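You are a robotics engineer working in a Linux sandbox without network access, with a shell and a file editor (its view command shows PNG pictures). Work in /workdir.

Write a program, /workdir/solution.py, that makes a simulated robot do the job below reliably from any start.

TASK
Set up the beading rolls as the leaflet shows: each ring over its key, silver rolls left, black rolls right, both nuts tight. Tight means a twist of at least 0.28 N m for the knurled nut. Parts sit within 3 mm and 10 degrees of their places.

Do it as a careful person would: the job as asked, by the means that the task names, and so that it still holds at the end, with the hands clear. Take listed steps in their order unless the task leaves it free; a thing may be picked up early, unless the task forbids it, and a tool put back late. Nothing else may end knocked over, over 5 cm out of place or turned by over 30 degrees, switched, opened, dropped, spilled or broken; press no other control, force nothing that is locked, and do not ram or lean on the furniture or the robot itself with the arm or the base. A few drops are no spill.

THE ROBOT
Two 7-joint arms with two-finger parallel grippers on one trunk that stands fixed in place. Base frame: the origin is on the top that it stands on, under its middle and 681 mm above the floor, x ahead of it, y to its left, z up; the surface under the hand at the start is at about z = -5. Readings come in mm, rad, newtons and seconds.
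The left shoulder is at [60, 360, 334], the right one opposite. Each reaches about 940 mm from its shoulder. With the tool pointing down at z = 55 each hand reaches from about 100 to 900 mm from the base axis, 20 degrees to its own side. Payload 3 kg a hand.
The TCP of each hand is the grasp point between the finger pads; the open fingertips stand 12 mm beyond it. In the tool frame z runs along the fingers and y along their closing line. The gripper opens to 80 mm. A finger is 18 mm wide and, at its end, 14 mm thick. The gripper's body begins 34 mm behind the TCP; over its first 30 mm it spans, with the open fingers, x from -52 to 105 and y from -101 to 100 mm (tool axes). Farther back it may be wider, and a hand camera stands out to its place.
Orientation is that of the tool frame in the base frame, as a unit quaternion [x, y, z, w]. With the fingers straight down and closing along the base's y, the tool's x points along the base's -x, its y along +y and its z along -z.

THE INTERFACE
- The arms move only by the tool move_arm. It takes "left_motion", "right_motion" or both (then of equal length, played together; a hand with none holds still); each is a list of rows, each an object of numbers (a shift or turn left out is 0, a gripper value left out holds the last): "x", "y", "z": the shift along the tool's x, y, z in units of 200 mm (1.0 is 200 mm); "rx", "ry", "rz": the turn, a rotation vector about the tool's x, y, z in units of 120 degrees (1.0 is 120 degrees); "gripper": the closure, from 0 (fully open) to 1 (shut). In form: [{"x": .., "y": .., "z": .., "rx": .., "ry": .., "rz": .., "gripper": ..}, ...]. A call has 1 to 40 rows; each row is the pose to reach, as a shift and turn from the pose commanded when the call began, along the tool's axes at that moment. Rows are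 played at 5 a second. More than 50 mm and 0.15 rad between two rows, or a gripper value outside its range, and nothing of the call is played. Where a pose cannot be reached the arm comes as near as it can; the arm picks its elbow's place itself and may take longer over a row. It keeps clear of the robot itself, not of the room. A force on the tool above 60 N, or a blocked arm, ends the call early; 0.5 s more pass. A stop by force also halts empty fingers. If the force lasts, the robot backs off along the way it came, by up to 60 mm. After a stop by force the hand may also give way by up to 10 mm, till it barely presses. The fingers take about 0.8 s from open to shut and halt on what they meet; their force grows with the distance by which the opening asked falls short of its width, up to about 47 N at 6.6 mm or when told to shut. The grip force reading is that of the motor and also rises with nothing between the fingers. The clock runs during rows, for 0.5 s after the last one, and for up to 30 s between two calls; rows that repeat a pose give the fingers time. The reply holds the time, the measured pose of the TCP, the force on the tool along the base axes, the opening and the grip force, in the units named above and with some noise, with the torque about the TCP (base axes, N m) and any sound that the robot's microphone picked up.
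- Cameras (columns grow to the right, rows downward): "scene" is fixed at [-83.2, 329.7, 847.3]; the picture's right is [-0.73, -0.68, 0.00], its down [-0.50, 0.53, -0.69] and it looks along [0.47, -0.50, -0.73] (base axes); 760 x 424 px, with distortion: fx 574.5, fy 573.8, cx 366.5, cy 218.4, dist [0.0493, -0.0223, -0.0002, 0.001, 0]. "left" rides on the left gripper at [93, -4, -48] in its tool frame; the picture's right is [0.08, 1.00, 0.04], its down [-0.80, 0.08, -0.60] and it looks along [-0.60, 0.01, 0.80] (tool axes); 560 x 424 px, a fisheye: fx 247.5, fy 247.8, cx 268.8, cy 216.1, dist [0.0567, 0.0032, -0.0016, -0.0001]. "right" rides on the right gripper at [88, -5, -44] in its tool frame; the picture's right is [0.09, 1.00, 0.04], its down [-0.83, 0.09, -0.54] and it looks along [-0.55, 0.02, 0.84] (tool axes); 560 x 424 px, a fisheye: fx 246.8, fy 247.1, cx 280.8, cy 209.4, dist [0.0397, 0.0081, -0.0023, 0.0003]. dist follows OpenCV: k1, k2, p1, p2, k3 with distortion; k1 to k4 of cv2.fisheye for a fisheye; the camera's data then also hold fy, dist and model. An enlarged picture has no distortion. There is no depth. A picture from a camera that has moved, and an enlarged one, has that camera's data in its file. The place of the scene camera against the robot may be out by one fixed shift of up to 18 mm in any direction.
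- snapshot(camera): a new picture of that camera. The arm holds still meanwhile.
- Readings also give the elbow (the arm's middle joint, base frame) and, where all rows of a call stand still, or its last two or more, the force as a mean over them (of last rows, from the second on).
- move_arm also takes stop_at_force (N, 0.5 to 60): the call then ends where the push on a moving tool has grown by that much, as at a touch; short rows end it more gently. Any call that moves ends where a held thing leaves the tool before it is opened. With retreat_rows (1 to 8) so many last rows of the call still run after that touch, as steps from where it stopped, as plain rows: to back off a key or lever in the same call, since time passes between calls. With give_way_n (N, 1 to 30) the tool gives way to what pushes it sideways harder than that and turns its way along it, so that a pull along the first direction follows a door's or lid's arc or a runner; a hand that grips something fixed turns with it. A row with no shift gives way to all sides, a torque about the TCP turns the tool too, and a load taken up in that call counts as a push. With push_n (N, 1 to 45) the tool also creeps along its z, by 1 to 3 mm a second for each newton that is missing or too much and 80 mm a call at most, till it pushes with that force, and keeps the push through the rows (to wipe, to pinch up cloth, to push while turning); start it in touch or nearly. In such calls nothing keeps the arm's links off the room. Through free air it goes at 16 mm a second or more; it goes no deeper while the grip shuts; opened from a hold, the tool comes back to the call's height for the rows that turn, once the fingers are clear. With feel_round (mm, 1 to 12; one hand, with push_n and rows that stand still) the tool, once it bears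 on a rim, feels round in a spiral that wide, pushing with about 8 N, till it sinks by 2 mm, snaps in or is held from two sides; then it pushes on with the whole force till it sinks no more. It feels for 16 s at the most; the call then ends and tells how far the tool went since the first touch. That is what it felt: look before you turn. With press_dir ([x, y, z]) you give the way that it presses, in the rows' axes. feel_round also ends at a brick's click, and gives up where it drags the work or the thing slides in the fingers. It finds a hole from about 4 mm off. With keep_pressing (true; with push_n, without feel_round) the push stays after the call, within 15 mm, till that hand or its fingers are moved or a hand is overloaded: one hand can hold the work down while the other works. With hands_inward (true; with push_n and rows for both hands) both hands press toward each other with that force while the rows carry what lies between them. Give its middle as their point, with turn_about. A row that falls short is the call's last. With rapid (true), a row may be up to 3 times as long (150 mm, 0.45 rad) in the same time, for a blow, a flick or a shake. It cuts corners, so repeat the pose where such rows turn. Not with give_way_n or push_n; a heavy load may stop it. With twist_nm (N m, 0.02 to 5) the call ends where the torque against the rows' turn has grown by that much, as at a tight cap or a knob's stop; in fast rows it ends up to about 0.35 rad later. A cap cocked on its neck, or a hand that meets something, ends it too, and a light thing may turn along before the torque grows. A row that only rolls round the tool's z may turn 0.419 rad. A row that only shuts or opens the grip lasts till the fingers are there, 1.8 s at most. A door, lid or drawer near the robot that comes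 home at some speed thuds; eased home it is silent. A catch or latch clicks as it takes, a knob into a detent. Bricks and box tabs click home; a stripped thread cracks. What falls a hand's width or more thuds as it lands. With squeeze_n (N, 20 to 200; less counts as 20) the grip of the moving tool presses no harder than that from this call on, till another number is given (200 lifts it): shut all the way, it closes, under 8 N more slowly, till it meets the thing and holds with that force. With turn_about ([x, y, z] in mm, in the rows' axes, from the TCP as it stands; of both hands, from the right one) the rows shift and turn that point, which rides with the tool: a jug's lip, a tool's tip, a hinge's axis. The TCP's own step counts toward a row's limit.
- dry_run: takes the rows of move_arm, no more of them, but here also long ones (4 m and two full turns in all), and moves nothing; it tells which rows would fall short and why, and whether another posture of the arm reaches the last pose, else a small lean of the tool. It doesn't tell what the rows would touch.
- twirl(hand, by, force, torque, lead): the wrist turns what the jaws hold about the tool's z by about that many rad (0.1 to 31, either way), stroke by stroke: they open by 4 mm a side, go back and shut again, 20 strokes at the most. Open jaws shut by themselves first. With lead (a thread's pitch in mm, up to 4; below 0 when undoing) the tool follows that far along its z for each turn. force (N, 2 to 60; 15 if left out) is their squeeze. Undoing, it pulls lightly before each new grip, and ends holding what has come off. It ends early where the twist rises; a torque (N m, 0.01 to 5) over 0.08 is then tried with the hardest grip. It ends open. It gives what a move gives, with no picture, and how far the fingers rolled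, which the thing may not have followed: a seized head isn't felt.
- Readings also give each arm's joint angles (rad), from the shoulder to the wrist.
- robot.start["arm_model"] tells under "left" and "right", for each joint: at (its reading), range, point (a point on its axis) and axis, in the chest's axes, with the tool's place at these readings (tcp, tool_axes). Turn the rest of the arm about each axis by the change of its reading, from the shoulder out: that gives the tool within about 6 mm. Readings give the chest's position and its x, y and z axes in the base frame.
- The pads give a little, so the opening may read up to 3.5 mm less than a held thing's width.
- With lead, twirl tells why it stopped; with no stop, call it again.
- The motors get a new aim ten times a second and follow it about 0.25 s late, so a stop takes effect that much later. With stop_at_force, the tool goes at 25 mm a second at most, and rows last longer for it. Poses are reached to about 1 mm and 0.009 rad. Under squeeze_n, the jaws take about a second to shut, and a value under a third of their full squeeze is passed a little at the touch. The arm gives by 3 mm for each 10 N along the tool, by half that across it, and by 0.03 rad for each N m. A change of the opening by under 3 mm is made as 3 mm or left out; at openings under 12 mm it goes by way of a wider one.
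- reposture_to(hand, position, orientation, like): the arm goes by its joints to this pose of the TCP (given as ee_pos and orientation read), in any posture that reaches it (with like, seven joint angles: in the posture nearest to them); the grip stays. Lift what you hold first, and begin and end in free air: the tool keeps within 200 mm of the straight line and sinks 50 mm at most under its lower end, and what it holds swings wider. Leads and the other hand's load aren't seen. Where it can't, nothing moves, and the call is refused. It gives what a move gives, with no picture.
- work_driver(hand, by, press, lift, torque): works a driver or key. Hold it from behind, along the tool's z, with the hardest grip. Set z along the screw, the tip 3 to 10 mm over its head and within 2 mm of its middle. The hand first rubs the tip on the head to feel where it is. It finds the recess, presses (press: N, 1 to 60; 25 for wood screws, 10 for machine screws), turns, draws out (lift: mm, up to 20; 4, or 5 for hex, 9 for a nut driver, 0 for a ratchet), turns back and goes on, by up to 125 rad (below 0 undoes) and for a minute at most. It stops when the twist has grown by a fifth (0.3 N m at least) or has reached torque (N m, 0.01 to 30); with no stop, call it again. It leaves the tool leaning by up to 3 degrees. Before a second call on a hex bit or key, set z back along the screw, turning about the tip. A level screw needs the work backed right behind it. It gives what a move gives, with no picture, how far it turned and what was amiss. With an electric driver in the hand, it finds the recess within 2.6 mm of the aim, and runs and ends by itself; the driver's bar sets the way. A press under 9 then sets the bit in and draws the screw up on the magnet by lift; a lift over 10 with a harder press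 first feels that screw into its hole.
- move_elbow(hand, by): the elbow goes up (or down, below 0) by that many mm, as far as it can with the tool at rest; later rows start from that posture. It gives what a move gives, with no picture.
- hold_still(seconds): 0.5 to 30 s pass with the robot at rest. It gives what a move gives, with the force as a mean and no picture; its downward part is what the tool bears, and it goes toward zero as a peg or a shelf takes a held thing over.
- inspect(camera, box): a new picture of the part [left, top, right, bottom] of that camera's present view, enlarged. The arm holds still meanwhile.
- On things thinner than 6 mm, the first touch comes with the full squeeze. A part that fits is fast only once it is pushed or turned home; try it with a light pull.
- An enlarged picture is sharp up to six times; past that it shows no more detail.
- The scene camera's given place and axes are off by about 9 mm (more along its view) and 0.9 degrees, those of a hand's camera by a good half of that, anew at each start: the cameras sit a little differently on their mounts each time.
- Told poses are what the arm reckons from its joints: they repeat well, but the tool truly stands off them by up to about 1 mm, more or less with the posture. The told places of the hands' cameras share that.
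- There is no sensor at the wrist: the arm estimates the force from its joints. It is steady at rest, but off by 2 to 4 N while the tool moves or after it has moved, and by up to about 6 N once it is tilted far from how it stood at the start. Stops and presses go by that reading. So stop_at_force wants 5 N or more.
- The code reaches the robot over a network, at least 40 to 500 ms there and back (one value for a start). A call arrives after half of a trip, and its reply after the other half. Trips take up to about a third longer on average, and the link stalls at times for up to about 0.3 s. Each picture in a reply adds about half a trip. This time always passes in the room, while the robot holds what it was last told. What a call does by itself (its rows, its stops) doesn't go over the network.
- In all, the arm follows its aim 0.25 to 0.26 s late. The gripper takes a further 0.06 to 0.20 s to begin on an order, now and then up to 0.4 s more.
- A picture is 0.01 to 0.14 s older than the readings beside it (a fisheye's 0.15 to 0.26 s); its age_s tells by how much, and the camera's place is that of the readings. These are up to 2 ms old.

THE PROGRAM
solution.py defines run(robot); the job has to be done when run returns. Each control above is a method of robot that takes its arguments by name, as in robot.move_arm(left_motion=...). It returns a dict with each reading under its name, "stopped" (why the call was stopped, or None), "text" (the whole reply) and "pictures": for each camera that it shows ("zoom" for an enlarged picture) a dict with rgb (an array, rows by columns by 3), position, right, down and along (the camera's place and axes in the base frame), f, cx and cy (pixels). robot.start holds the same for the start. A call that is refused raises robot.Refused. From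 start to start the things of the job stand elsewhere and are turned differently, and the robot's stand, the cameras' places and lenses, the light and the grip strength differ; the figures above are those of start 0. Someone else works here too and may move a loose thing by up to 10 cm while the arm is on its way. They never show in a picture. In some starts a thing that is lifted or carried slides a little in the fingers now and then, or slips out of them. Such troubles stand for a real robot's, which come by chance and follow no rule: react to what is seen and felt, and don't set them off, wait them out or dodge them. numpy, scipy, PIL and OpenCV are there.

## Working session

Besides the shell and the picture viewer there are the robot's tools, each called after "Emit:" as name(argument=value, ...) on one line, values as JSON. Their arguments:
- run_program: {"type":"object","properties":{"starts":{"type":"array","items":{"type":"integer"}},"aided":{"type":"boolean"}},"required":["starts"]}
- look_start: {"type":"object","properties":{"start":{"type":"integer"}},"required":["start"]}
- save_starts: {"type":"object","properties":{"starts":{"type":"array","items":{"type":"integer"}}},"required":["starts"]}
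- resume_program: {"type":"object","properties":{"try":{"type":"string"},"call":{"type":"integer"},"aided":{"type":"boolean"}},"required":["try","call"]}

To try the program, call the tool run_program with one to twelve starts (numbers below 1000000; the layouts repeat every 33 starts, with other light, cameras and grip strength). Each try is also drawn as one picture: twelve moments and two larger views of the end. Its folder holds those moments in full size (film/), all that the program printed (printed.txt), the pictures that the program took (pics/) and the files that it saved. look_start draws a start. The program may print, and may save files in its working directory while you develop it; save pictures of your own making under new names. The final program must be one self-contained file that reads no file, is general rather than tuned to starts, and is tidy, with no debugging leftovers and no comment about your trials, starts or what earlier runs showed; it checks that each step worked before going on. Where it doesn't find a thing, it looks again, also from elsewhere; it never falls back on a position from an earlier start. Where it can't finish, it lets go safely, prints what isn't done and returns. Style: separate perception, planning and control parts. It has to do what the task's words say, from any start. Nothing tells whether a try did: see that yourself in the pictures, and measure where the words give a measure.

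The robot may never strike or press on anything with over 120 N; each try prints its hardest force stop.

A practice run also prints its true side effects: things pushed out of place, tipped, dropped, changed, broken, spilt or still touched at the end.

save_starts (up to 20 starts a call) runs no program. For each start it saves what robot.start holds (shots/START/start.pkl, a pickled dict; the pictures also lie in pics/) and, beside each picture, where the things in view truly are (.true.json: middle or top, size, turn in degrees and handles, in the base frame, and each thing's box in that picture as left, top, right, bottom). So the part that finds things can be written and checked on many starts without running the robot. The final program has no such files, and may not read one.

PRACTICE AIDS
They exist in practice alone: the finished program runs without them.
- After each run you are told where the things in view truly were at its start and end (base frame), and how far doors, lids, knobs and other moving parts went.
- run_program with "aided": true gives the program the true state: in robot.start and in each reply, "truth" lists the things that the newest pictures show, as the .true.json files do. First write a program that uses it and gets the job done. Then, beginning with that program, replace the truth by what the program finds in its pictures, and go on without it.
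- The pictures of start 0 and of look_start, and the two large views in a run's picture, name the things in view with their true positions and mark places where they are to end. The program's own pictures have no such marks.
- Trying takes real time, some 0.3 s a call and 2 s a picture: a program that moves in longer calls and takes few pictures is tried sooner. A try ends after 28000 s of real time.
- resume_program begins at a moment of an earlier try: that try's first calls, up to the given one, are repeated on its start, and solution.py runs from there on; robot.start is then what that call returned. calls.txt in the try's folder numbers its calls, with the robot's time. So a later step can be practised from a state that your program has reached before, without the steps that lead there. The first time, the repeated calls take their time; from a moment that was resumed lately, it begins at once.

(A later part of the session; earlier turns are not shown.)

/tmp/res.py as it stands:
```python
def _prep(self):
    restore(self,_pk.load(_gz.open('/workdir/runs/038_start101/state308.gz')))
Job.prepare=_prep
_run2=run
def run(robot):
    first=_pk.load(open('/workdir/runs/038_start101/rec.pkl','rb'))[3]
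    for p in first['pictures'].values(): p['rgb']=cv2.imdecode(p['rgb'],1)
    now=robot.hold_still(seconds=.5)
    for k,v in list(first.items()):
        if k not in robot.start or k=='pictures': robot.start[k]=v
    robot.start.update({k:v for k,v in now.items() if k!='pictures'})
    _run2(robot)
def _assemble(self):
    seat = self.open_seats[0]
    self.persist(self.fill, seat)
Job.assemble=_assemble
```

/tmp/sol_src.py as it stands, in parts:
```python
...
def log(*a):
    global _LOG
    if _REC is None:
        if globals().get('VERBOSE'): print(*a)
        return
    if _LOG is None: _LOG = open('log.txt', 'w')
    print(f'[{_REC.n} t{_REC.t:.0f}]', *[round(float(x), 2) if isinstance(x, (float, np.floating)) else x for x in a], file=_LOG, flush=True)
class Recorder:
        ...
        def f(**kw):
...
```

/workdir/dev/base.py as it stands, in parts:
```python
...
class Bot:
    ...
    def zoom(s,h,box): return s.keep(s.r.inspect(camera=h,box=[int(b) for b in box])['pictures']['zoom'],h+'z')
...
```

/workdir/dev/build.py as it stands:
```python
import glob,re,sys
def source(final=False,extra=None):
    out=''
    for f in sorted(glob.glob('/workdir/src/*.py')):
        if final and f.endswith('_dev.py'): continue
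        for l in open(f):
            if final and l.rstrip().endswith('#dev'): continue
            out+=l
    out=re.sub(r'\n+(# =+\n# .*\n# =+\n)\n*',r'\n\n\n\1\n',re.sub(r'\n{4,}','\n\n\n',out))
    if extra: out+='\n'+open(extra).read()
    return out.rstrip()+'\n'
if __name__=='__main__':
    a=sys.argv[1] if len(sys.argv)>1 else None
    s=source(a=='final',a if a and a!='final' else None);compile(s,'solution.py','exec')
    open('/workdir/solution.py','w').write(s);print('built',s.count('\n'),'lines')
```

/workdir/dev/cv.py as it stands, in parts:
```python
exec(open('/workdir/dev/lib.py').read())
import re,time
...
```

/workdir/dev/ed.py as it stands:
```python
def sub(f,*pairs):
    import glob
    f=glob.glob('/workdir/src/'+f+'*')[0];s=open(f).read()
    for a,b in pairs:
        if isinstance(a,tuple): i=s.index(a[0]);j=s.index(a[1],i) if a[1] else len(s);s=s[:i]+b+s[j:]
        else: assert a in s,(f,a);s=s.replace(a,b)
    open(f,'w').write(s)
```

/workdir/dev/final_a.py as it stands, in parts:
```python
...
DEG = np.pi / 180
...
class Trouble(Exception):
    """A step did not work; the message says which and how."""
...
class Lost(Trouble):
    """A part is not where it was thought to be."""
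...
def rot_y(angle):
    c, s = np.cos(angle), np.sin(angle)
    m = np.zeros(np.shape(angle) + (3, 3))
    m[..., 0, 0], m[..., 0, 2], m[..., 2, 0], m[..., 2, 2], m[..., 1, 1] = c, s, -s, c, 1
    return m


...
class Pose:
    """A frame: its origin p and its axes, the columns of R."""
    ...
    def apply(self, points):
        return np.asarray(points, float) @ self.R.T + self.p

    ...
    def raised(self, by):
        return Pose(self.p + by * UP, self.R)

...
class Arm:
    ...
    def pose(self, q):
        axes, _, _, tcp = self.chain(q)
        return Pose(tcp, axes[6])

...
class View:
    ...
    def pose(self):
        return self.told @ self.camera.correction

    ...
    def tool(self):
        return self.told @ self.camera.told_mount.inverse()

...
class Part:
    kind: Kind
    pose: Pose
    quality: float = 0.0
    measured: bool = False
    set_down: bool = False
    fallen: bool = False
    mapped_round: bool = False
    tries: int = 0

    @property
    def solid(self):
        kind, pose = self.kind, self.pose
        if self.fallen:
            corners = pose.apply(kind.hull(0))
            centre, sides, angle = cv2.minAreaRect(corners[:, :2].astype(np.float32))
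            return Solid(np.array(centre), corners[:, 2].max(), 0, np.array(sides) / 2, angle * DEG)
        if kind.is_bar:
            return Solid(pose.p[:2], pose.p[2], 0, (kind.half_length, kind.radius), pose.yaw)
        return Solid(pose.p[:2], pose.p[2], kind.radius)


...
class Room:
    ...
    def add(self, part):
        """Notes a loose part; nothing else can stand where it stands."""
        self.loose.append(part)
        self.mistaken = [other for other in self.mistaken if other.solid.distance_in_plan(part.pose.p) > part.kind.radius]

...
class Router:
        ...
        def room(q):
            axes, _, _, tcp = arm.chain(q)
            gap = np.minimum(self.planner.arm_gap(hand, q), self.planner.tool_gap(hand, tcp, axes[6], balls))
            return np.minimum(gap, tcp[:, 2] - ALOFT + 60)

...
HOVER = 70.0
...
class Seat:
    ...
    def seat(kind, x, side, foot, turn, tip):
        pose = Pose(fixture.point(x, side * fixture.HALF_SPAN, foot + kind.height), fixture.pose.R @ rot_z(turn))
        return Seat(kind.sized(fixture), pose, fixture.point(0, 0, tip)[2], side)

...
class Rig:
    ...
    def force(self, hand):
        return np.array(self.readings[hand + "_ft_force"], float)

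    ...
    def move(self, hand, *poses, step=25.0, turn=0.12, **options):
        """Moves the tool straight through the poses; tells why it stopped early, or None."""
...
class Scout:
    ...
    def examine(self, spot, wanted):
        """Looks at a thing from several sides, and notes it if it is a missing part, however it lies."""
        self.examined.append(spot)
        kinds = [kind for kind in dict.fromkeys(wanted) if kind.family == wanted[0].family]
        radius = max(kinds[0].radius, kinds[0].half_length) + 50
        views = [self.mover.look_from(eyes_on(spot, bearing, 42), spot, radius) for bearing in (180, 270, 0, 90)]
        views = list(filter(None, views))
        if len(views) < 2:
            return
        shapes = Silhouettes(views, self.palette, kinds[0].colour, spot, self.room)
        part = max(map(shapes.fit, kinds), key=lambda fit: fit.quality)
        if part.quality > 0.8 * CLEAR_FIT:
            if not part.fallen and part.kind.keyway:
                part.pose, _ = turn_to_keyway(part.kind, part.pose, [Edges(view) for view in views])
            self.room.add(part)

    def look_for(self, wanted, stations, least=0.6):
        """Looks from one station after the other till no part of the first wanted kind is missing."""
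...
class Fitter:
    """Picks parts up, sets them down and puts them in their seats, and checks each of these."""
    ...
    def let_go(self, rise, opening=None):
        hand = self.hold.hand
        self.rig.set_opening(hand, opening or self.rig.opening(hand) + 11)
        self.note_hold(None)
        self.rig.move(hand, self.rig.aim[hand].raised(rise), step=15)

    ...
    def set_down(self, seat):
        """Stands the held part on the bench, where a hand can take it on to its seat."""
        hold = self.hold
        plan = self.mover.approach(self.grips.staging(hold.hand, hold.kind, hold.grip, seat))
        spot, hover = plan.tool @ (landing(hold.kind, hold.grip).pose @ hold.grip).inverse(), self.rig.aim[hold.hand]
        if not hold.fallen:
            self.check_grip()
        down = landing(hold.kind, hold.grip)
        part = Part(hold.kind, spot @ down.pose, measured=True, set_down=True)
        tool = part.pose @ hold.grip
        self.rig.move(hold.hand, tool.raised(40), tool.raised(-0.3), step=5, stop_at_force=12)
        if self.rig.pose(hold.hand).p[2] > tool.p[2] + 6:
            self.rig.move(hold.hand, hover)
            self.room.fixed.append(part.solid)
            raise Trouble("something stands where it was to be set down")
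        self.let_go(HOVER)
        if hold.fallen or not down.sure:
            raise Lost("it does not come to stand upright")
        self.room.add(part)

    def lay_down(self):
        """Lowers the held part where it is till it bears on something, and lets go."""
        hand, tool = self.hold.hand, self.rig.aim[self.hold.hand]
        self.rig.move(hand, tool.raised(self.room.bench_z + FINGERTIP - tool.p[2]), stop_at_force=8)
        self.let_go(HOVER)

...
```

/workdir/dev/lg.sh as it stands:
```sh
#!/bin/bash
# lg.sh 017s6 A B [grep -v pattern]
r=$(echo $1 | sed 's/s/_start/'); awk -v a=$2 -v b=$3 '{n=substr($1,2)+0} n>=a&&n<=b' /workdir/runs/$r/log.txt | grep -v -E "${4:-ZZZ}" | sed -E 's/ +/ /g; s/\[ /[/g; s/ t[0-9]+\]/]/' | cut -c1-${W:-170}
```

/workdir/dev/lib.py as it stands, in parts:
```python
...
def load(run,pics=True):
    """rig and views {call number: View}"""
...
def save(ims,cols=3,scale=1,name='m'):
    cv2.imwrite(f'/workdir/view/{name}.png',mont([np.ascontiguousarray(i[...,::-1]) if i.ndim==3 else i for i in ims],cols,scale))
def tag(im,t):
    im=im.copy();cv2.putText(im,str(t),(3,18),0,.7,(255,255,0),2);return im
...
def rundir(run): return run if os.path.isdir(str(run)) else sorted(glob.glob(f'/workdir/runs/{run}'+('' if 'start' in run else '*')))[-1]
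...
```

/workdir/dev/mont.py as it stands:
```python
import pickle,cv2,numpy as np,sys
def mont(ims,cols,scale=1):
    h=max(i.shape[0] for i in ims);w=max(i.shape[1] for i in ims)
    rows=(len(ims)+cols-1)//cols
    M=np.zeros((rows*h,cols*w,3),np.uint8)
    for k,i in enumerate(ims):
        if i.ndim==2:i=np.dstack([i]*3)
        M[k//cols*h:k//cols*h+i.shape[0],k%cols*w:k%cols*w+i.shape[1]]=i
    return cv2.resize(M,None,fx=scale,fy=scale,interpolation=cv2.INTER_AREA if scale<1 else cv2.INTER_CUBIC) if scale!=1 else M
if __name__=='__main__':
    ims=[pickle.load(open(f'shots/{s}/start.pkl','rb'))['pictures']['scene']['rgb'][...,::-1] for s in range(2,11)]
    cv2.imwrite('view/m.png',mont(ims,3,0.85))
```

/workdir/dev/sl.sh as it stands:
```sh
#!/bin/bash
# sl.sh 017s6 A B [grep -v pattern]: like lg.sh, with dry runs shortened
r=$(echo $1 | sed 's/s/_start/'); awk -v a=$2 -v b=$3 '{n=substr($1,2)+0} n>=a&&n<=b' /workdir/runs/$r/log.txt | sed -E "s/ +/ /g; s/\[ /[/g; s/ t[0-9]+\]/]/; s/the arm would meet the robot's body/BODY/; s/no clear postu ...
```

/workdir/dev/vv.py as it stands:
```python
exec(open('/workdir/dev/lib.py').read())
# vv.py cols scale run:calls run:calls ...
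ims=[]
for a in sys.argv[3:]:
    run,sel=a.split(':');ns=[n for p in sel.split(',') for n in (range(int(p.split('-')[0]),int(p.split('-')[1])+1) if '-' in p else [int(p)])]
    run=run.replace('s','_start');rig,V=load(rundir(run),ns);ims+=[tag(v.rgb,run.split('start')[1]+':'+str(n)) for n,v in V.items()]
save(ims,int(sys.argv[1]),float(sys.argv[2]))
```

Emit:
run_program(starts=[200,201,202,203,204,205,206,207])

```text
start 200: the program ran to its end; ended at 1240 s after 548 calls; force stops 0; side effects: none; picture: runs/043_start200/film.png
truly, at the start (base frame, mm): long spacer middle [412.0, -183.0, 11.0], turned -89.0 degrees; triple ridged roll middle [367.0, -249.0, 11.0], turned -152.0 degrees; short spacer middle [266.0, -300.0, 7.0], turned -80.0 degrees; twin ridged roll middle [417.0, 69.0, 13.0], turned -130.0 degrees; brass bush middle [301.0, 128.0, 7.0], turned 128.0 degrees; long spacer middle [467.0, 209.0, 11.0], turned 119.0 degrees; triple grooved roll middle [478.0, 141.0, 11.0], turned 113.0 degrees; short spacer middle [129.0, -68.0, 7.0], turned -30.0 degrees; twin grooved roll middle [178.0, -193.0, 13.0], turned -50.0 degrees; brass bush middle [235.0, -517.0, 7.0], turned -130.0 degrees; steady bridge middle [413.0, -463.0, 7.0], turned -144.0 degrees; rim guide middle [308.0, 207.0, 13.0], turned -65.0 degrees; knurled nut middle [244.0, -441.0, 8.0], turned -149.0 degrees; knurled nut middle [422.0, -327.0, 8.0], turned 41.0 degrees; leaflet middle [575.0, -119.0, 119.0], turned -89.0 degrees; deionised water jug middle [603.0, -548.0, 127.0], turned 121.0 degrees
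truly, at the end (base frame, mm): long spacer middle [298.0, -159.0, 32.0], turned -90.0 degrees; triple ridged roll middle [296.0, -94.0, 57.0], turned -88.0 degrees; short spacer middle [296.0, -94.0, 77.0], turned -87.0 degrees; twin ridged roll middle [296.0, -94.0, 99.0], turned -89.0 degrees; brass bush middle [296.0, -93.0, 121.0], turned -88.0 degrees; long spacer middle [296.0, -93.0, 32.0], turned -86.0 degrees; triple grooved roll middle [298.0, -158.0, 57.0], turned -85.0 degrees; twin grooved roll middle [298.0, -159.0, 99.0], turned -88.0 degrees; brass bush middle [298.0, -158.0, 121.0], turned 92.0 degrees; steady bridge middle [298.0, -126.0, 137.0], turned -88.0 degrees; rim guide middle [247.0, -128.0, 34.0], turned 92.0 degrees; knurled nut middle [298.0, -158.0, 153.0], turned 53.0 degrees; knurled nut middle [296.0, -94.0, 153.0], turned 63.0 degrees
The right brass bush needs another try: the part slipped out of the fingers.
The right knurled nut needs another try: it is not where it was seen.
The right knurled nut needs another try: it is not where it was seen.
The right knurled nut needs another try: it is not where it was seen.
The right knurled nut needs another try: it has turned in the fingers.
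The right knurled nut needs another try: it has turned in the fingers.
The roll set is assembled.

start 201: the program ran to its end; ended at 1385 s after 613 calls; force stops 0; side effects: none; picture: runs/043_start201/film.png
truly, at the start (base frame, mm): long spacer middle [165.0, 70.0, 4.0], turned 146.0 degrees; triple ridged roll middle [190.0, -185.0, 4.0], turned 108.0 degrees; short spacer middle [396.0, -36.0, -1.0], turned 98.0 degrees; twin ridged roll middle [321.0, 200.0, 6.0], turned -155.0 degrees; brass bush middle [371.0, -109.0, -1.0], turned -171.0 degrees; long spacer middle [533.0, -309.0, 4.0], turned -143.0 degrees; triple grooved roll middle [173.0, 139.0, 4.0], turned -70.0 degrees; short spacer middle [211.0, 257.0, -1.0], turned -33.0 degrees; twin grooved roll middle [154.0, -125.0, 6.0], turned -88.0 degrees; brass bush middle [387.0, -262.0, -1.0], turned -173.0 degrees; steady bridge middle [325.0, -273.0, -1.0], turned 77.0 degrees; rim guide middle [337.0, 363.0, 6.0], turned 124.0 degrees; knurled nut middle [389.0, 215.0, 0.0], turned 116.0 degrees; knurled nut middle [109.0, -53.0, 0.0], turned 168.0 degrees; leaflet middle [550.0, 25.0, 119.0], turned -86.0 degrees; deionised water jug middle [550.0, 448.0, 118.0], turned -52.0 degrees
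truly, at the end (base frame, mm): long spacer middle [293.0, 22.0, 25.0], turned -88.0 degrees; triple ridged roll middle [292.0, 22.0, 51.0], turned -89.0 degrees; short spacer middle [293.0, 22.0, 72.0], turned -90.0 degrees; twin ridged roll middle [293.0, 22.0, 95.0], turned -88.0 degrees; brass bush middle [292.0, 22.0, 117.0], turned -88.0 degrees; long spacer middle [295.0, -50.0, 25.0], turned -88.0 degrees; triple grooved roll middle [294.0, -50.0, 51.0], turned -91.0 degrees; short spacer middle [295.0, -49.0, 72.0], turned -87.0 degrees; twin grooved roll middle [294.0, -49.0, 95.0], turned -88.0 degrees; brass bush middle [294.0, -50.0, 117.0], turned -88.0 degrees; steady bridge middle [293.0, -14.0, 133.0], turned 91.0 degrees; rim guide middle [239.0, -16.0, 27.0], turned 91.0 degrees; knurled nut middle [293.0, 22.0, 150.0], turned 121.0 degrees; knurled nut middle [295.0, -49.0, 150.0], turned -101.0 degrees
The right long spacer needs another try: it does not stand as it seemed.
The right twin grooved roll needs another try: the fingers did not get it.
The left brass bush needs another try: it does not stand as it seemed.
The left brass bush needs another try: the part slipped out of the fingers.
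The right knurled nut needs another try: the part slipped out of the fingers.
The right knurled nut needs another try: the part slipped out of the fingers.
The rim guide needs another try: the part slipped out of the fingers.
The roll set is assembled.

start 202: the program ran to its end; ended at 1359 s after 474 calls; force stops 0; side effects: none; picture: runs/043_start202/film.png
truly, at the start (base frame, mm): long spacer middle [434.0, 236.0, 4.0], turned 167.0 degrees; triple ridged roll middle [418.0, -191.0, 4.0], turned -130.0 degrees; short spacer middle [92.0, 142.0, -1.0], turned 107.0 degrees; twin ridged roll middle [132.0, -160.0, 6.0], turned 132.0 degrees; brass bush middle [405.0, 137.0, -1.0], turned -43.0 degrees; long spacer middle [346.0, -461.0, 4.0], turned -17.0 degrees; triple grooved roll middle [272.0, -259.0, 4.0], turned 78.0 degrees; short spacer middle [373.0, -264.0, -1.0], turned -50.0 degrees; twin grooved roll middle [190.0, 36.0, 6.0], turned 118.0 degrees; brass bush middle [384.0, -125.0, -1.0], turned 37.0 degrees; steady bridge middle [472.0, -433.0, -1.0], turned 77.0 degrees; rim guide middle [303.0, 206.0, 6.0], turned 7.0 degrees; knurled nut middle [408.0, 0.0, 0.0], turned 32.0 degrees; knurled nut middle [455.0, -242.0, 0.0], turned 159.0 degrees; leaflet middle [589.0, -72.0, 114.0], turned -87.0 degrees; spray bottle middle [515.0, -599.0, 120.0], turned -160.0 degrees
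truly, at the end (base frame, mm): long spacer middle [302.0, -72.0, 26.0], turned -83.0 degrees; triple ridged roll middle [302.0, -72.0, 53.0], turned -85.0 degrees; twin ridged roll middle [302.0, -72.0, 99.0], turned -84.0 degrees; brass bush middle [302.0, -72.0, 122.0], turned -82.0 degrees; long spacer middle [309.0, -144.0, 26.0], turned -83.0 degrees; triple grooved roll middle [310.0, -144.0, 53.0], turned -84.0 degrees; short spacer middle [302.0, -72.0, 75.0], turned -84.0 degrees; twin grooved roll middle [310.0, -144.0, 99.0], turned -85.0 degrees; brass bush middle [309.0, -144.0, 122.0], turned -85.0 degrees; steady bridge middle [306.0, -108.0, 139.0], turned -84.0 degrees; rim guide middle [250.0, -113.0, 28.0], turned 96.0 degrees; knurled nut middle [303.0, -72.0, 157.0], turned 134.0 degrees; knurled nut middle [310.0, -144.0, 156.0], turned -148.0 degrees
The left long spacer needs another try: it does not stand as it seemed.
The right long spacer needs another try: no arm gets there.
The right triple grooved roll needs another try: it is not where it was seen.
The roll set is assembled.

start 203: the program ran to its end; ended at 1148 s after 430 calls; force stops 0; side effects: none; picture: runs/043_start203/film.png
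truly, at the start (base frame, mm): long spacer middle [426.0, -202.0, 7.0], turned 166.0 degrees; triple ridged roll middle [447.0, -427.0, 7.0], turned -30.0 degrees; short spacer middle [174.0, 85.0, 2.0], turned 66.0 degrees; twin ridged roll middle [324.0, -311.0, 9.0], turned -93.0 degrees; brass bush middle [209.0, 201.0, 2.0], turned 57.0 degrees; long spacer middle [80.0, -97.0, 7.0], turned -151.0 degrees; triple grooved roll middle [386.0, 156.0, 7.0], turned 140.0 degrees; short spacer middle [298.0, 207.0, 2.0], turned -120.0 degrees; twin grooved roll middle [288.0, 84.0, 9.0], turned 106.0 degrees; brass bush middle [221.0, -63.0, 2.0], turned 136.0 degrees; steady bridge middle [281.0, -435.0, 2.0], turned 61.0 degrees; rim guide middle [539.0, 162.0, 9.0], turned -4.0 degrees; knurled nut middle [491.0, 279.0, 3.0], turned -6.0 degrees; knurled nut middle [183.0, -112.0, 3.0], turned -86.0 degrees; deionised water jug middle [645.0, -483.0, 125.0], turned -156.0 degrees; leaflet middle [615.0, -92.0, 125.0], turned -87.0 degrees
truly, at the end (base frame, mm): long spacer middle [325.0, -28.0, 30.0], turned -89.0 degrees; triple ridged roll middle [325.0, -27.0, 56.0], turned -90.0 degrees; short spacer middle [327.0, -98.0, 77.0], turned -86.0 degrees; twin ridged roll middle [325.0, -27.0, 100.0], turned -90.0 degrees; brass bush middle [326.0, -28.0, 123.0], turned -88.0 degrees; triple grooved roll middle [327.0, -99.0, 56.0], turned -88.0 degrees; short spacer middle [326.0, -27.0, 77.0], turned -89.0 degrees; twin grooved roll middle [327.0, -99.0, 100.0], turned -89.0 degrees; brass bush middle [327.0, -99.0, 123.0], turned -90.0 degrees; steady bridge middle [327.0, -64.0, 139.0], turned -89.0 degrees; rim guide middle [271.0, -65.0, 32.0],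 turned 92.0 degrees; knurled nut middle [325.0, -27.0, 157.0], turned 55.0 degrees; knurled nut middle [327.0, -99.0, 157.0], turned 150.0 degrees
The right triple grooved roll needs another try: it does not stand as it seemed.
The left short spacer needs another try: the fingers did not get it.
The roll set is assembled.

start 204: the program ran to its end; ended at 1503 s after 612 calls; force stops 0; side effects: none; picture: runs/043_start204/film.png
truly, at the start (base frame, mm): long spacer middle [364.0, -557.0, 8.0], turned -142.0 degrees; triple ridged roll middle [317.0, -287.0, 8.0], turned -9.0 degrees; short spacer middle [393.0, 70.0, 3.0], turned 71.0 degrees; twin ridged roll middle [412.0, -315.0, 10.0], turned 39.0 degrees; brass bush middle [429.0, -497.0, 3.0], turned 27.0 degrees; long spacer middle [205.0, 183.0, 8.0], turned 55.0 degrees; triple grooved roll middle [560.0, 144.0, 8.0], turned 151.0 degrees; short spacer middle [205.0, -86.0, 3.0], turned 62.0 degrees; twin grooved roll middle [218.0, -477.0, 10.0], turned 49.0 degrees; brass bush middle [466.0, 164.0, 3.0], turned 7.0 degrees; steady bridge middle [108.0, -218.0, 3.0], turned -94.0 degrees; rim guide middle [200.0, 293.0, 10.0], turned -5.0 degrees; knurled nut middle [120.0, -38.0, 4.0], turned -13.0 degrees; knurled nut middle [395.0, -428.0, 4.0], turned 0.0 degrees; deionised water jug middle [568.0, -621.0, 138.0], turned 23.0 degrees; leaflet middle [622.0, -132.0, 130.0], turned -89.0 degrees
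truly, at the end (base frame, mm): triple ridged roll middle [333.0, -72.0, 57.0], turned -88.0 degrees; short spacer middle [333.0, -72.0, 78.0], turned -90.0 degrees; twin ridged roll middle [333.0, -73.0, 101.0], turned -90.0 degrees; brass bush middle [332.0, -153.0, 125.0], turned -89.0 degrees; triple grooved roll middle [332.0, -153.0, 57.0], turned -87.0 degrees; twin grooved roll middle [332.0, -153.0, 101.0], turned 90.0 degrees; brass bush middle [333.0, -72.0, 125.0], turned -90.0 degrees; steady bridge middle [334.0, -112.0, 141.0], turned 90.0 degrees; rim guide middle [281.0, -344.0, 10.0], turned -20.0 degrees; knurled nut middle [333.0, -153.0, 158.0], turned 155.0 degrees; knurled nut middle [333.0, -72.0, 158.0], turned 103.0 degrees
The left long spacer needs another try: the part slipped out of the fingers.
The left long spacer needs another try: the part slipped out of the fingers.
The left long spacer needs another try: the part slipped out of the fingers.
The right triple grooved roll needs another try: it has turned in the fingers.
The right triple grooved roll needs another try: no arm gets there.
The right triple grooved roll needs another try: it has turned in the fingers.
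The right twin grooved roll needs another try: the part slipped out of the fingers.
The rim guide needs another try: something stands where it was to be set down.
The rim guide needs another try: something stands where it was to be set down.
The rim guide needs another try: something stands where it was to be set down.
The rim guide needs another try: something stands where it was to be set down.
The rim guide needs another try: something stands where it was to be set down.
The rim guide needs another try: something stands where it was to be set down.
The rim guide needs another try: something stands where it was to be set down.
The rim guide needs another try: something stands where it was to be set down.
The rim guide needs another try: no arm gets there.
The rim guide needs another try: no arm gets there.
The rim guide needs another try: no arm gets there.
The rim guide needs another try: no arm gets there.
The rim guide needs another try: no arm gets there.
The rim guide needs another try: no arm gets there.
The rim guide needs another try: no arm gets there.
The rim guide needs another try: no arm gets there.
The rim guide needs another try: no arm gets there.
The rim guide needs another try: no arm gets there.
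The rim guide needs another try: no arm gets there.
The rim guide needs another try: no arm gets there.
Not done: rim guide - no arm gets there

start 205: the program ran to its end; ended at 1379 s after 559 calls; force stops 0; side effects: none; picture: runs/043_start205/film.png
truly, at the start (base frame, mm): long spacer middle [197.0, 17.0, 11.0], turned -18.0 degrees; triple ridged roll middle [270.0, -79.0, 11.0], turned 14.0 degrees; short spacer middle [161.0, 172.0, 6.0], turned 162.0 degrees; twin ridged roll middle [371.0, -247.0, 13.0], turned 27.0 degrees; brass bush middle [252.0, 329.0, 6.0], turned 94.0 degrees; long spacer middle [381.0, 379.0, 11.0], turned 58.0 degrees; triple grooved roll middle [97.0, -171.0, 11.0], turned -23.0 degrees; short spacer middle [366.0, -65.0, 6.0], turned 147.0 degrees; twin grooved roll middle [376.0, 159.0, 13.0], turned -38.0 degrees; brass bush middle [154.0, 93.0, 6.0], turned -129.0 degrees; steady bridge middle [284.0, -378.0, 6.0], turned 64.0 degrees; rim guide middle [204.0, 483.0, 13.0], turned -61.0 degrees; knurled nut middle [48.0, 184.0, 7.0], turned 124.0 degrees; knurled nut middle [86.0, -73.0, 7.0], turned -9.0 degrees; deionised water jug middle [594.0, -303.0, 130.0], turned -78.0 degrees; leaflet middle [535.0, 117.0, 127.0], turned -83.0 degrees
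truly, at the end (base frame, mm): long spacer middle [292.0, 40.0, 34.0], turned -84.0 degrees; triple ridged roll middle [284.0, 113.0, 60.0], turned -83.0 degrees; twin ridged roll middle [283.0, 114.0, 105.0], turned -84.0 degrees; brass bush middle [283.0, 113.0, 128.0], turned -84.0 degrees; long spacer middle [283.0, 113.0, 34.0], turned -83.0 degrees; triple grooved roll middle [292.0, 40.0, 60.0], turned -83.0 degrees; short spacer middle [284.0, 113.0, 81.0], turned -83.0 degrees; twin grooved roll middle [292.0, 40.0, 105.0], turned -83.0 degrees; brass bush middle [293.0, 40.0, 128.0], turned -84.0 degrees; steady bridge middle [288.0, 76.0, 144.0], turned 97.0 degrees; rim guide middle [231.0, 70.0, 36.0], turned -83.0 degrees; knurled nut middle [293.0, 40.0, 161.0], turned -167.0 degrees; knurled nut middle [284.0, 113.0, 161.0], turned -31.0 degrees
The left triple ridged roll needs another try: the part slipped out of the fingers.
The roll set is assembled.

start 206: the program ran to its end; ended at 1437 s after 499 calls; force stops 0; side effects: none; picture: runs/043_start206/film.png
truly, at the start (base frame, mm): long spacer middle [309.0, -264.0, 12.0], turned -78.0 degrees; triple ridged roll middle [227.0, -284.0, 12.0], turned 6.0 degrees; short spacer middle [288.0, -606.0, 7.0], turned -32.0 degrees; twin ridged roll middle [162.0, -650.0, 14.0], turned 71.0 degrees; brass bush middle [371.0, -146.0, 7.0], turned -19.0 degrees; long spacer middle [445.0, -402.0, 12.0], turned 64.0 degrees; triple grooved roll middle [258.0, -125.0, 12.0], turned 5.0 degrees; short spacer middle [557.0, -120.0, 7.0], turned -72.0 degrees; twin grooved roll middle [260.0, -704.0, 14.0], turned 95.0 degrees; brass bush middle [474.0, -841.0, 7.0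], turned -41.0 degrees; steady bridge middle [185.0, -813.0, 7.0], turned 146.0 degrees; rim guide middle [159.0, -192.0, 13.0], turned -179.0 degrees; knurled nut middle [458.0, -159.0, 8.0], turned 22.0 degrees; knurled nut middle [397.0, -645.0, 8.0], turned 61.0 degrees; leaflet middle [620.0, -441.0, 127.0], turned -88.0 degrees; cup lid middle [462.0, 147.0, 12.0], turned 138.0 degrees
truly, at the end (base frame, mm): long spacer middle [344.0, -413.0, 33.0], turned -85.0 degrees; triple ridged roll middle [343.0, -413.0, 58.0], turned -87.0 degrees; twin ridged roll middle [343.0, -413.0, 101.0], turned -88.0 degrees; brass bush middle [346.0, -489.0, 124.0], turned -88.0 degrees; long spacer middle [346.0, -490.0, 33.0], turned -90.0 degrees; triple grooved roll middle [346.0, -489.0, 58.0], turned -89.0 degrees; short spacer middle [343.0, -413.0, 79.0], turned -89.0 degrees; twin grooved roll middle [346.0, -489.0, 101.0], turned -88.0 degrees; brass bush middle [344.0, -413.0, 124.0], turned -88.0 degrees; steady bridge middle [345.0, -452.0, 140.0], turned 92.0 degrees; rim guide middle [286.0, -454.0, 35.0], turned 92.0 degrees; knurled nut middle [344.0, -413.0, 156.0], turned 92.0 degrees; knurled nut middle [347.0, -489.0, 156.0], turned 114.0 degrees
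The left short spacer needs another try: it does not stand as it seemed.
The right brass bush needs another try: it has turned in the fingers.
The right brass bush needs another try: it has turned in the fingers.
The roll set is assembled.

start 207: the program ran to its end; ended at 1343 s after 486 calls; force stops 0; side effects: none; picture: runs/043_start207/film.png
truly, at the start (base frame, mm): long spacer middle [450.0, 314.0, 10.0], turned 110.0 degrees; triple ridged roll middle [207.0, -151.0, 10.0], turned 165.0 degrees; short spacer middle [468.0, -309.0, 5.0], turned 0.0 degrees; twin ridged roll middle [256.0, -275.0, 13.0], turned 5.0 degrees; brass bush middle [426.0, -100.0, 5.0], turned -145.0 degrees; long spacer middle [352.0, 442.0, 10.0], turned 176.0 degrees; triple grooved roll middle [271.0, 249.0, 10.0], turned 44.0 degrees; short spacer middle [422.0, 30.0, 5.0], turned -20.0 degrees; twin grooved roll middle [256.0, 354.0, 13.0], turned -120.0 degrees; brass bush middle [151.0, 41.0, 5.0], turned 50.0 degrees; steady bridge middle [392.0, -451.0, 5.0], turned 41.0 degrees; rim guide middle [45.0, 193.0, 13.0], turned 12.0 degrees; knurled nut middle [149.0, -36.0, 6.0], turned -59.0 degrees; knurled nut middle [401.0, -299.0, 6.0], turned -17.0 degrees; spray bottle middle [589.0, 458.0, 137.0], turned 27.0 degrees; leaflet middle [578.0, 55.0, 145.0], turned -86.0 degrees
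truly, at the end (base frame, mm): long spacer middle [286.0, 73.0, 34.0], turned -85.0 degrees; triple ridged roll middle [286.0, 72.0, 61.0], turned -87.0 degrees; short spacer middle [286.0, 72.0, 83.0], turned -85.0 degrees; twin ridged roll middle [285.0, 72.0, 107.0], turned -86.0 degrees; brass bush middle [286.0, 72.0, 131.0], turned -85.0 degrees; long spacer middle [292.0, -7.0, 34.0], turned -85.0 degrees; triple grooved roll middle [291.0, -7.0, 61.0], turned -87.0 degrees; short spacer middle [293.0, -7.0, 83.0], turned -86.0 degrees; twin grooved roll middle [292.0, -7.0, 107.0], turned -85.0 degrees; brass bush middle [292.0, -7.0, 131.0], turned -86.0 degrees; steady bridge middle [290.0, 33.0, 148.0], turned 94.0 degrees; rim guide middle [228.0, 28.0, 36.0], turned 94.0 degrees; knurled nut middle [292.0, -7.0, 165.0], turned -125.0 degrees; knurled nut middle [286.0, 72.0, 165.0], turned -177.0 degrees
The right long spacer needs another try: no arm gets there.
The right long spacer needs another try: no arm gets there.
The right long spacer needs another try: no arm gets there.
The right long spacer needs another try: no arm gets there.
The right triple grooved roll needs another try: the fingers did not get it.
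The roll set is assembled.
```

```bash
cd /workdir; r=runs/043_start204; ls $r; grep -n twirl $r/calls.txt | tail -1; sed -n '495,560p' $r/calls.txt | awk '{printf "%s:%s:%s ", $1,$2,substr($4,1,4)}'; echo; ls $r/pics | grep png | tail -16 | tr '\n' ' '; ls $r/film
```

```text
calls.txt
film
film.png
pics
printed.txt
solution.py
520:520 1290.7 s twirl
495:1043.6:hold 496:1043.9:insp 497:1044.8:dry_ 498:1047.0:move 499:1049.0:repo 500:1052.4:repo 501:1054.6:repo 502:1057.1:repo 503:1057.3:dry_ 504:1060.3:move 505:1061.6:move 506:1062.7:hold 507:1062.8:insp 508:1066.5:move 509:1067.7:move 510:1069.4:move 511:1069.8:dry_ 512:1073.9:move 513:1075.0:hold 514:1075.1:insp 515:1076.8:move 516:1079.2:move 517:1082.8:move 518:1152.6:twir 519:1220.9:twir 520:1290.7:twir 521:1292.0:move 522:1293.6:move 523:1295.0:move 524:1296.9:move 525:1298.1:move 526:1299.5:move 527:1300.7:hold 528:1300.8:insp 529:1301.7:dry_ 530:1304.1:move 531:1306.9:repo 532:1307.2:dry_ 533:1315.2:move 534:1316.4:move 535:1317.7:move 536:1318.8:hold 537:1318.9:insp 538:1322.7:move 539:1324.0:move 540:1325.7:move 541:1326.6:dry_ 542:1328.8:move 543:1330.0:hold 544:1330.1:insp 545:1333.8:move 546:1334.8:move 547:1336.0:dry_ 548:1343.8:move 549:1345.0:move 550:1346.1:hold 551:1346.2:insp 552:1350.4:move 553:1351.7:move 554:1353.5:dry_ 555:1361.3:move 556:1363.8:move 557:1364.9:hold 558:1365.0:insp 559:1369.1:move 560:1370.3:move 
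524_zoom.png 529_zoom.png 536_zoom.png 552_zoom.png 564_zoom.png 571_zoom.png 588_zoom.png 597_zoom.png 604_zoom.png 611_zoom.png 619_zoom.png 626_zoom.png 633_zoom.png 639_zoom.png 647_zoom.png 660_zoom.png 00_0s.png
01_41s.png
02_74s.png
03_152s.png
04_217s.png
05_304s.png
06_431s.png
07_602s.png
08_784s.png
09_1052s.png
10_1291s.png
11_1503s.png
```

View /workdir/runs/043_start204/film.png

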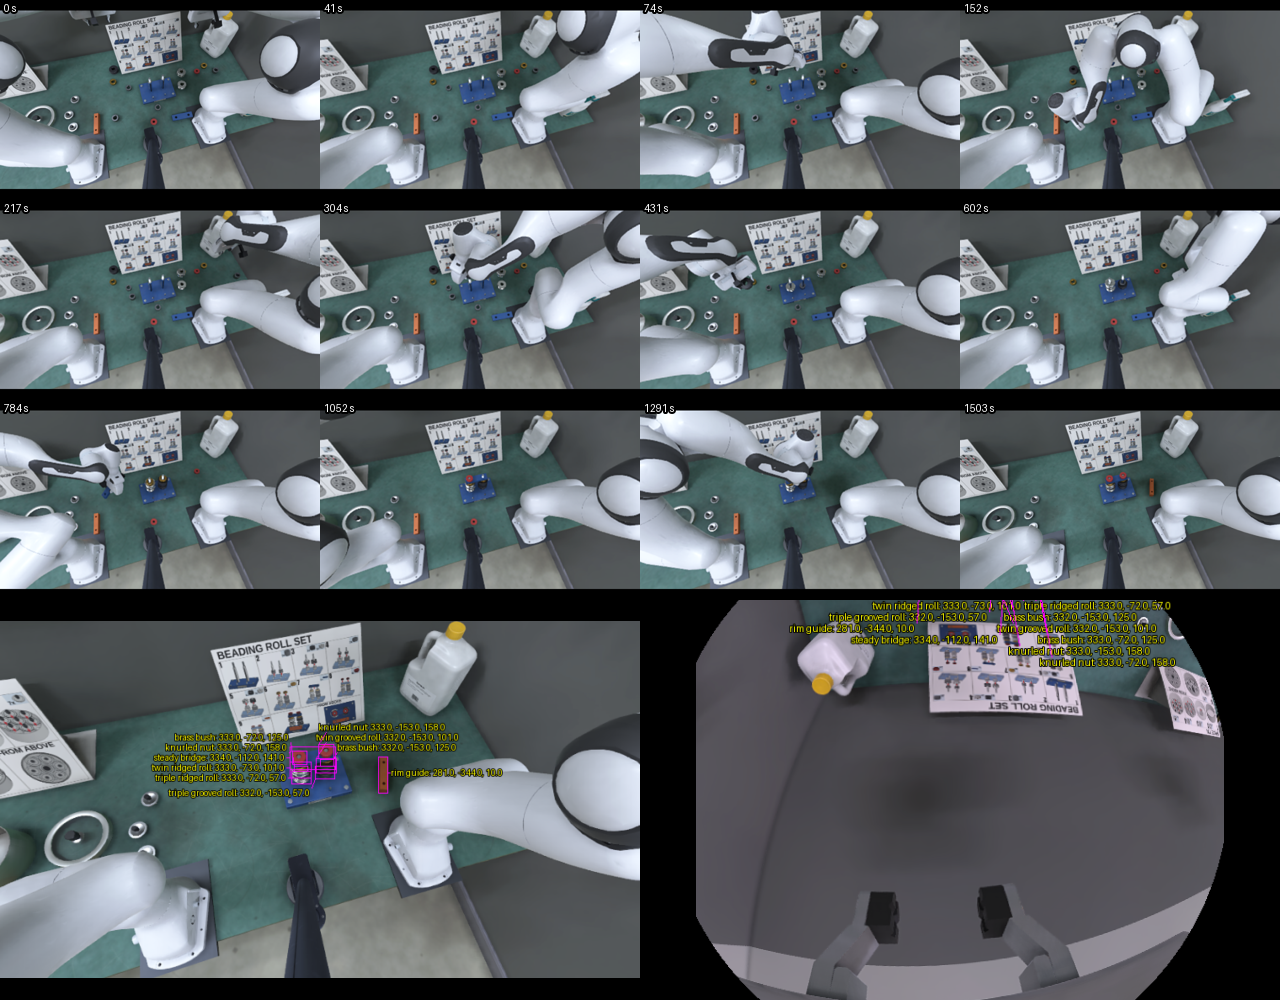

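```bash
cd /workdir; cat > dev/pp.py <<'E'
exec(open('/workdir/dev/lib.py').read())
# pp.py run cols scale a b : pictures a..b (list index) from pics/
F=sorted(glob.glob(rundir(sys.argv[1].replace('s','_start'))+'/pics/*zoom.png'))[int(sys.argv[4]):int(sys.argv[5]) or None]
save([tag(cv2.imread(f)[...,::-1],f[-12:-9]) for f in F],int(sys.argv[2]),float(sys.argv[3]))
E
python3 dev/pp.py 043s204 3 0.75 -9 -3; cat src/28_closeup.py | sed -n '/def held/,/def seated/p'
```

```text
    def held(self, kind, grip):
        """The part in the fingers, which may have slid and swung between them since it had this grip."""
        def polish(pose):
            changes = offsets(x=about(1, 0.5), y=about(0.8, 0.4), z=about(0.7, 0.35), ry=about(swing, swing / 2))
            pose = search_outline(outline, pose, self.medium, changes, tool.R)
            return self.refine(kind, pose @ grip.inverse(), (3, 1, 3, 0.02, 0.1, 0.02 * kind.is_bar), tool.R)

        tool, fits, swing = self.view.tool, [], 1.2 / max(kind.radius, kind.half_length)
        outline = placed(self.outline(kind, tool @ grip.inverse()), grip.inverse())
        for slide, tilt in ((2, swing), (2.6, 0.5), (8, 0.3)):
            spread = offsets(x=about(slide, 1.3), z=about(slide, 1) + slide // 3, ry=about(tilt, swing))
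            starts = likely_poses(outline[::2], tool, self.coarse, spread, tool.R)
            fits.append(self.with_keyway(self.best_of(map(polish, starts))))
            if fits[-1].quality > 1.5 * CLEAR_FIT:
                break
        return self.best_of(fits)

    def seated(self, kind, seat_pose):
```

View /workdir/view/m.png

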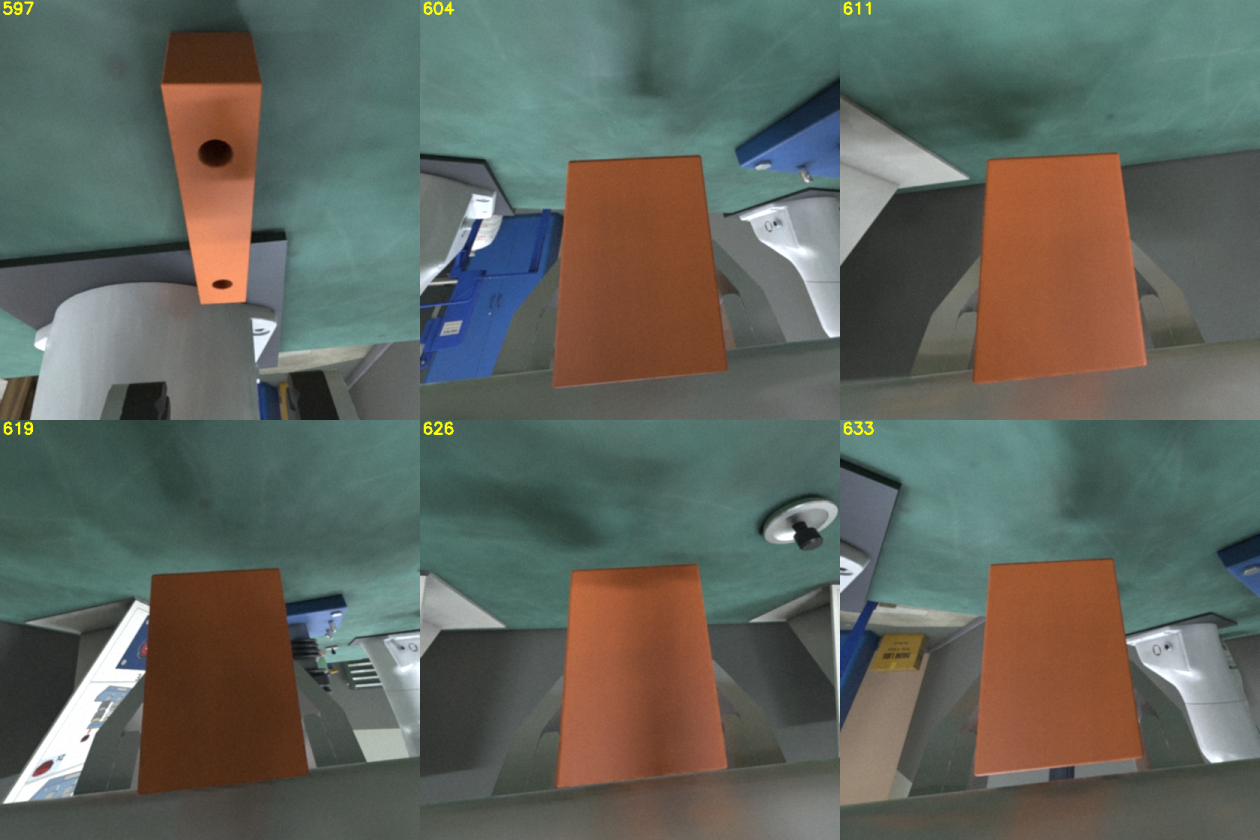

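```bash
cd /workdir; cat > /tmp/a.py <<'E'
exec(open('/workdir/dev/lib.py').read())
np.set_printoptions(precision=2,suppress=True)
run=rundir('043_start204');J0=json.load(open(run+'/pics/000_left.json'))
for f in sorted(glob.glob(run+'/pics/*zoom.png'))[-10:]:
    J=json.load(open(f[:-3]+'json'));im=cv2.imread(f)[...,::-1].astype(float)
    m=((im[...,0]>1.5*im[...,1])&(im[...,0]>50)).astype(np.uint8);m=cv2.morphologyEx(m,cv2.MORPH_OPEN,np.ones((5,5)))
    c=max(cv2.findContours(m,0,1)[0],key=cv2.contourArea)[:,0]
    q=np.array([c[np.argmax(c@d)] for d in((-1,-1),(1,-1),(1,1),(-1,1))],float)
    K=np.array([[J['f'],0,J['cx']],[0,J['f'],J['cy']],[0,0,1]]);w,h=22*1.115/2,31.2/2
    O=np.array([(-w,-h,0),(w,-h,0),(w,h,0),(-w,h,0)]);ok,rv,tv=cv2.solvePnP(O,q,K,None,flags=cv2.SOLVEPNP_IPPE)
    C=Pose(J['position'],np.array([J['right'],J['down'],J['along']]).T);P=C@Pose(tv.ravel(),cv2.Rodrigues(rv)[0])
    print(f[-12:-9],'cam',C.p,'end face',P.p,'axis',P.R[:,2],'far end z',P.apply((0,0,122.6))[2].round(1))
E
python3 /tmp/a.py; W=190 dev/sl.sh 042s171 415 450 "dry_run"; python3 dev/vv.py 3 0.6 042s171:$(grep inspect runs/042_start171/calls.txt | tail -6 | head -3 | cut -d' ' -f1 | paste -sd,)
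```

```text
588 cam [392.4 -93.5 252.3] end face [ 352.29 -136.42  181.25] axis [-0.69 -0.72  0.07] far end z 190.2
597 cam [302.3 284.1  97.6] end face [276.5  285.64  68.58] axis [-0.13  0.97 -0.19] far end z 45.5
604 cam [413.  176.6  95.7] end face [374.4  163.23  93.94] axis [-0.86 -0.33 -0.38] far end z 47.4
611 cam [480.  256.3  97.6] end face [520.18 248.99  95.01] axis [ 0.92 -0.16 -0.36] far end z 51.4
619 cam [ 326.9 -574.9   97.6] end face [ 341.04 -536.59   94.09] axis [ 0.32  0.87 -0.36] far end z 49.8
626 cam [300.3 262.4  97.5] end face [339.86 269.04  93.59] axis [ 0.9   0.16 -0.41] far end z 43.0
633 cam [277.5 246.1  97.4] end face [246.31 220.46  91.78] axis [-0.7  -0.6  -0.39] far end z 44.0
639 cam [453.1 176.5  97.6] end face [439.21 138.68  91.06] axis [-0.3  -0.87 -0.39] far end z 43.2
647 cam [ 170.1 -689.3   98.1] end face [ 190.62 -654.42   88.01] axis [ 0.51  0.86 -0.05] far end z 82.3
660 cam [ 377.6 -373.1   96.5] end face [ 339.94 -361.07   88.73] axis [-0.7   0.66 -0.27] far end z 55.4
[415] SEATED right knurled nut [0.54 -0.21 -0.08] q 0.9
[415] === SEAT rim guide cpu 51.99
[415] approach right [200.44 293.25 22.2 ] cost 4.4 [0.8 0.9 0.49 1.53 0.4 1.07 1.02]
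[417] way left 8 [[333, -153, 209], [333, -153, 217], [341, -118, 422], [342, -114, 440]] off 0.01 [0.12 -0.06 0.89 1.83 0.04 1.35 -1.84]
[418] hop left 1 0.01 [0. -0.6 0. 1.6 0. 1.7 0. ]
[420] way right 28 [[396, -360, 769], [396, -360, 769], [200, 293, 92], [200, 293, 92]] off 0.05 [0.62 1. 0.73 1.55 0.15 1.03 1.16]
[423] measure rim guide [-0.51 0.23 -0.74] dz -0.74 dyaw 0.05 q 0.8
[425] grasp -0.02
[426] approach right [320. 140. 22.2] cost 0.91 [0.69 0.78 0.32 1.6 0.21 1.42 0.55]
[428] way right 8 [[207, 290, 88], [207, 290, 88], [320, 140, 92], [320, 140, 92]] off 0.01 [0.39 0.92 0.7 1.61 -0.06 1.41 0.73]
[430] held [-1.83 0.26 4.84] [0.82 -6.33 -0.36] q 0.7
[430] TROUBLE Trouble('it has turned in the fingers')
[430] approach right [322.19 140.48 26.71] cost 0.93 [0.66 0.85 0.34 1.5 0.24 1.55 0.55]
[432] way right 1 [[313, 143, 92], [313, 143, 92], [322, 140, 97], [322, 140, 97]] off 0.01 [0.39 0.97 0.7 1.52 -0.02 1.52 0.72]
[434] held [0.03 0.02 -0.02] [0.49 -0. 0.62] q 0.69
[435] set down [-0.3 0.06 -0.18] 0.0 0.0 50.34
[437] approach right [373.37 159.43 16.54] cost 0.82 [0.73 1.05 0.24 1.13 0.25 1.76 0.53]
[439] way right 2 [[322, 140, 96], [322, 140, 96], [373, 159, 87], [373, 159, 87]] off 0.01 [0.49 1.15 0.64 1.14 -0.06 1.73 0.7 ]
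[442] measure rim guide [-0.43 -0.2 -0.62] dz -0.62 dyaw 0.16 q 0.79
[444] grasp -0.02
[447] held [-0.03 0.02 0.52] [0.21 -0.55 -0.14] q 0.86
[447] approach right [270.66 -55.27 37.79] cost 0.2 [0.97 0.38 0.17 2.23 -0.39 1.44 -0.17]
[449] way right 23 [[373, 159, 86], [312, 32, 169], [291, -12, 293], [271, -55, 116]] off 0.01 [0.27 0.58 0.88 2.2 -0.64 1.6 0.07]
```

View /workdir/view/m.png

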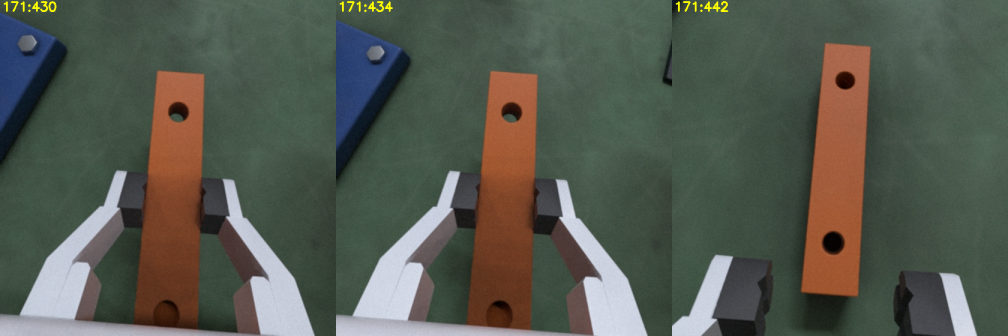

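```bash
cd /workdir; cat > /tmp/e.py <<'E'
exec(open('/workdir/dev/ed.py').read())
sub('64',('''    fallen: bool = False

''','''    fallen: bool = False
    touched_early: bool = False

'''),
('''        """Stands the held part on the bench, where a hand can take it on to its seat."""
''','''        """Stands the held part on the bench, where a hand can take it on to its seat.

        A part that has tilted in the fingers unseen touches early, and is pressed level. If it stays high at
        two places, it is the bench that it bears on.
        """
'''),
(('''        self.rig.move(hold.hand, tool.raised(40), tool.raised(-0.3), step=5, stop_at_force=12)''','''        self.room.add(part)

    def lay_down'''),'''        self.rig.move(hold.hand, tool.raised(40), tool.raised(-0.3), step=5, stop_at_force=12)
        if self.rig.pose(hold.hand).p[2] > tool.p[2] + 6:
            log('NOTE early touch', self.rig.pose(hold.hand).p - tool.p, self.rig.force(hold.hand)) #dev
            self.rig.move(hold.hand, tool, step=2, stop_at_force=20)
        log('set down', self.rig.pose(hold.hand).p - tool.p, down.cost, down.pose.tilt / DEG, 180 - tool.tilt / DEG, self.rig.force(hold.hand)) #dev
        high = self.rig.pose(hold.hand).p[2] > tool.p[2] + 6
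        if high and not hold.touched_early:
            hold.touched_early = True
            self.rig.move(hold.hand, hover)
            self.room.fixed.append(part.solid)
            raise Trouble("something stands where it was to be set down")
        self.let_go(HOVER)
        if high or hold.fallen or not down.sure:
            raise Lost("it does not come to stand upright")
'''))
E
python3 /tmp/e.py; cat dev/res.sh; cat > exp/tilt.py <<'E'
_sd = Fitter.set_down
def _set_down(self, seat):
    h = self.hold
    if not hasattr(self, 'fooled'):
        self.fooled = True; h.grip = Pose(h.grip.p, rot_y(-15 * DEG * np.sign(h.grip.R[1, 1])) @ h.grip.R)
    self.check_grip = lambda *a: None
    try: _sd(self, seat)
    finally: del self.check_grip
Fitter.set_down = _set_down
E
dev/res.sh 042_start171 415 exp/tilt.py
```

```text
#!/bin/bash
# res.sh RUN CALL [extra.py]: builds a solution.py that goes on from a checkpoint
cat > /tmp/res.py <<X
def _prep(self):
    restore(self,_pk.load(_gz.open('/workdir/runs/$1/state$2.gz')))
Job.prepare=_prep
_run2=run
def run(robot):
    first=_pk.load(open('/workdir/runs/$1/rec.pkl','rb'))[3]
    for p in first['pictures'].values(): p['rgb']=cv2.imdecode(p['rgb'],1)
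    now=robot.hold_still(seconds=.5)
    for k,v in list(first.items()):
        if k not in robot.start or k=='pictures': robot.start[k]=v
    robot.start.update({k:v for k,v in now.items() if k!='pictures'})
    _run2(robot)
X
[ -n "$3" ] && cat $3 >> /tmp/res.py
cd /workdir; python3 dev/build.py /tmp/res.py
built 3155 lines
```

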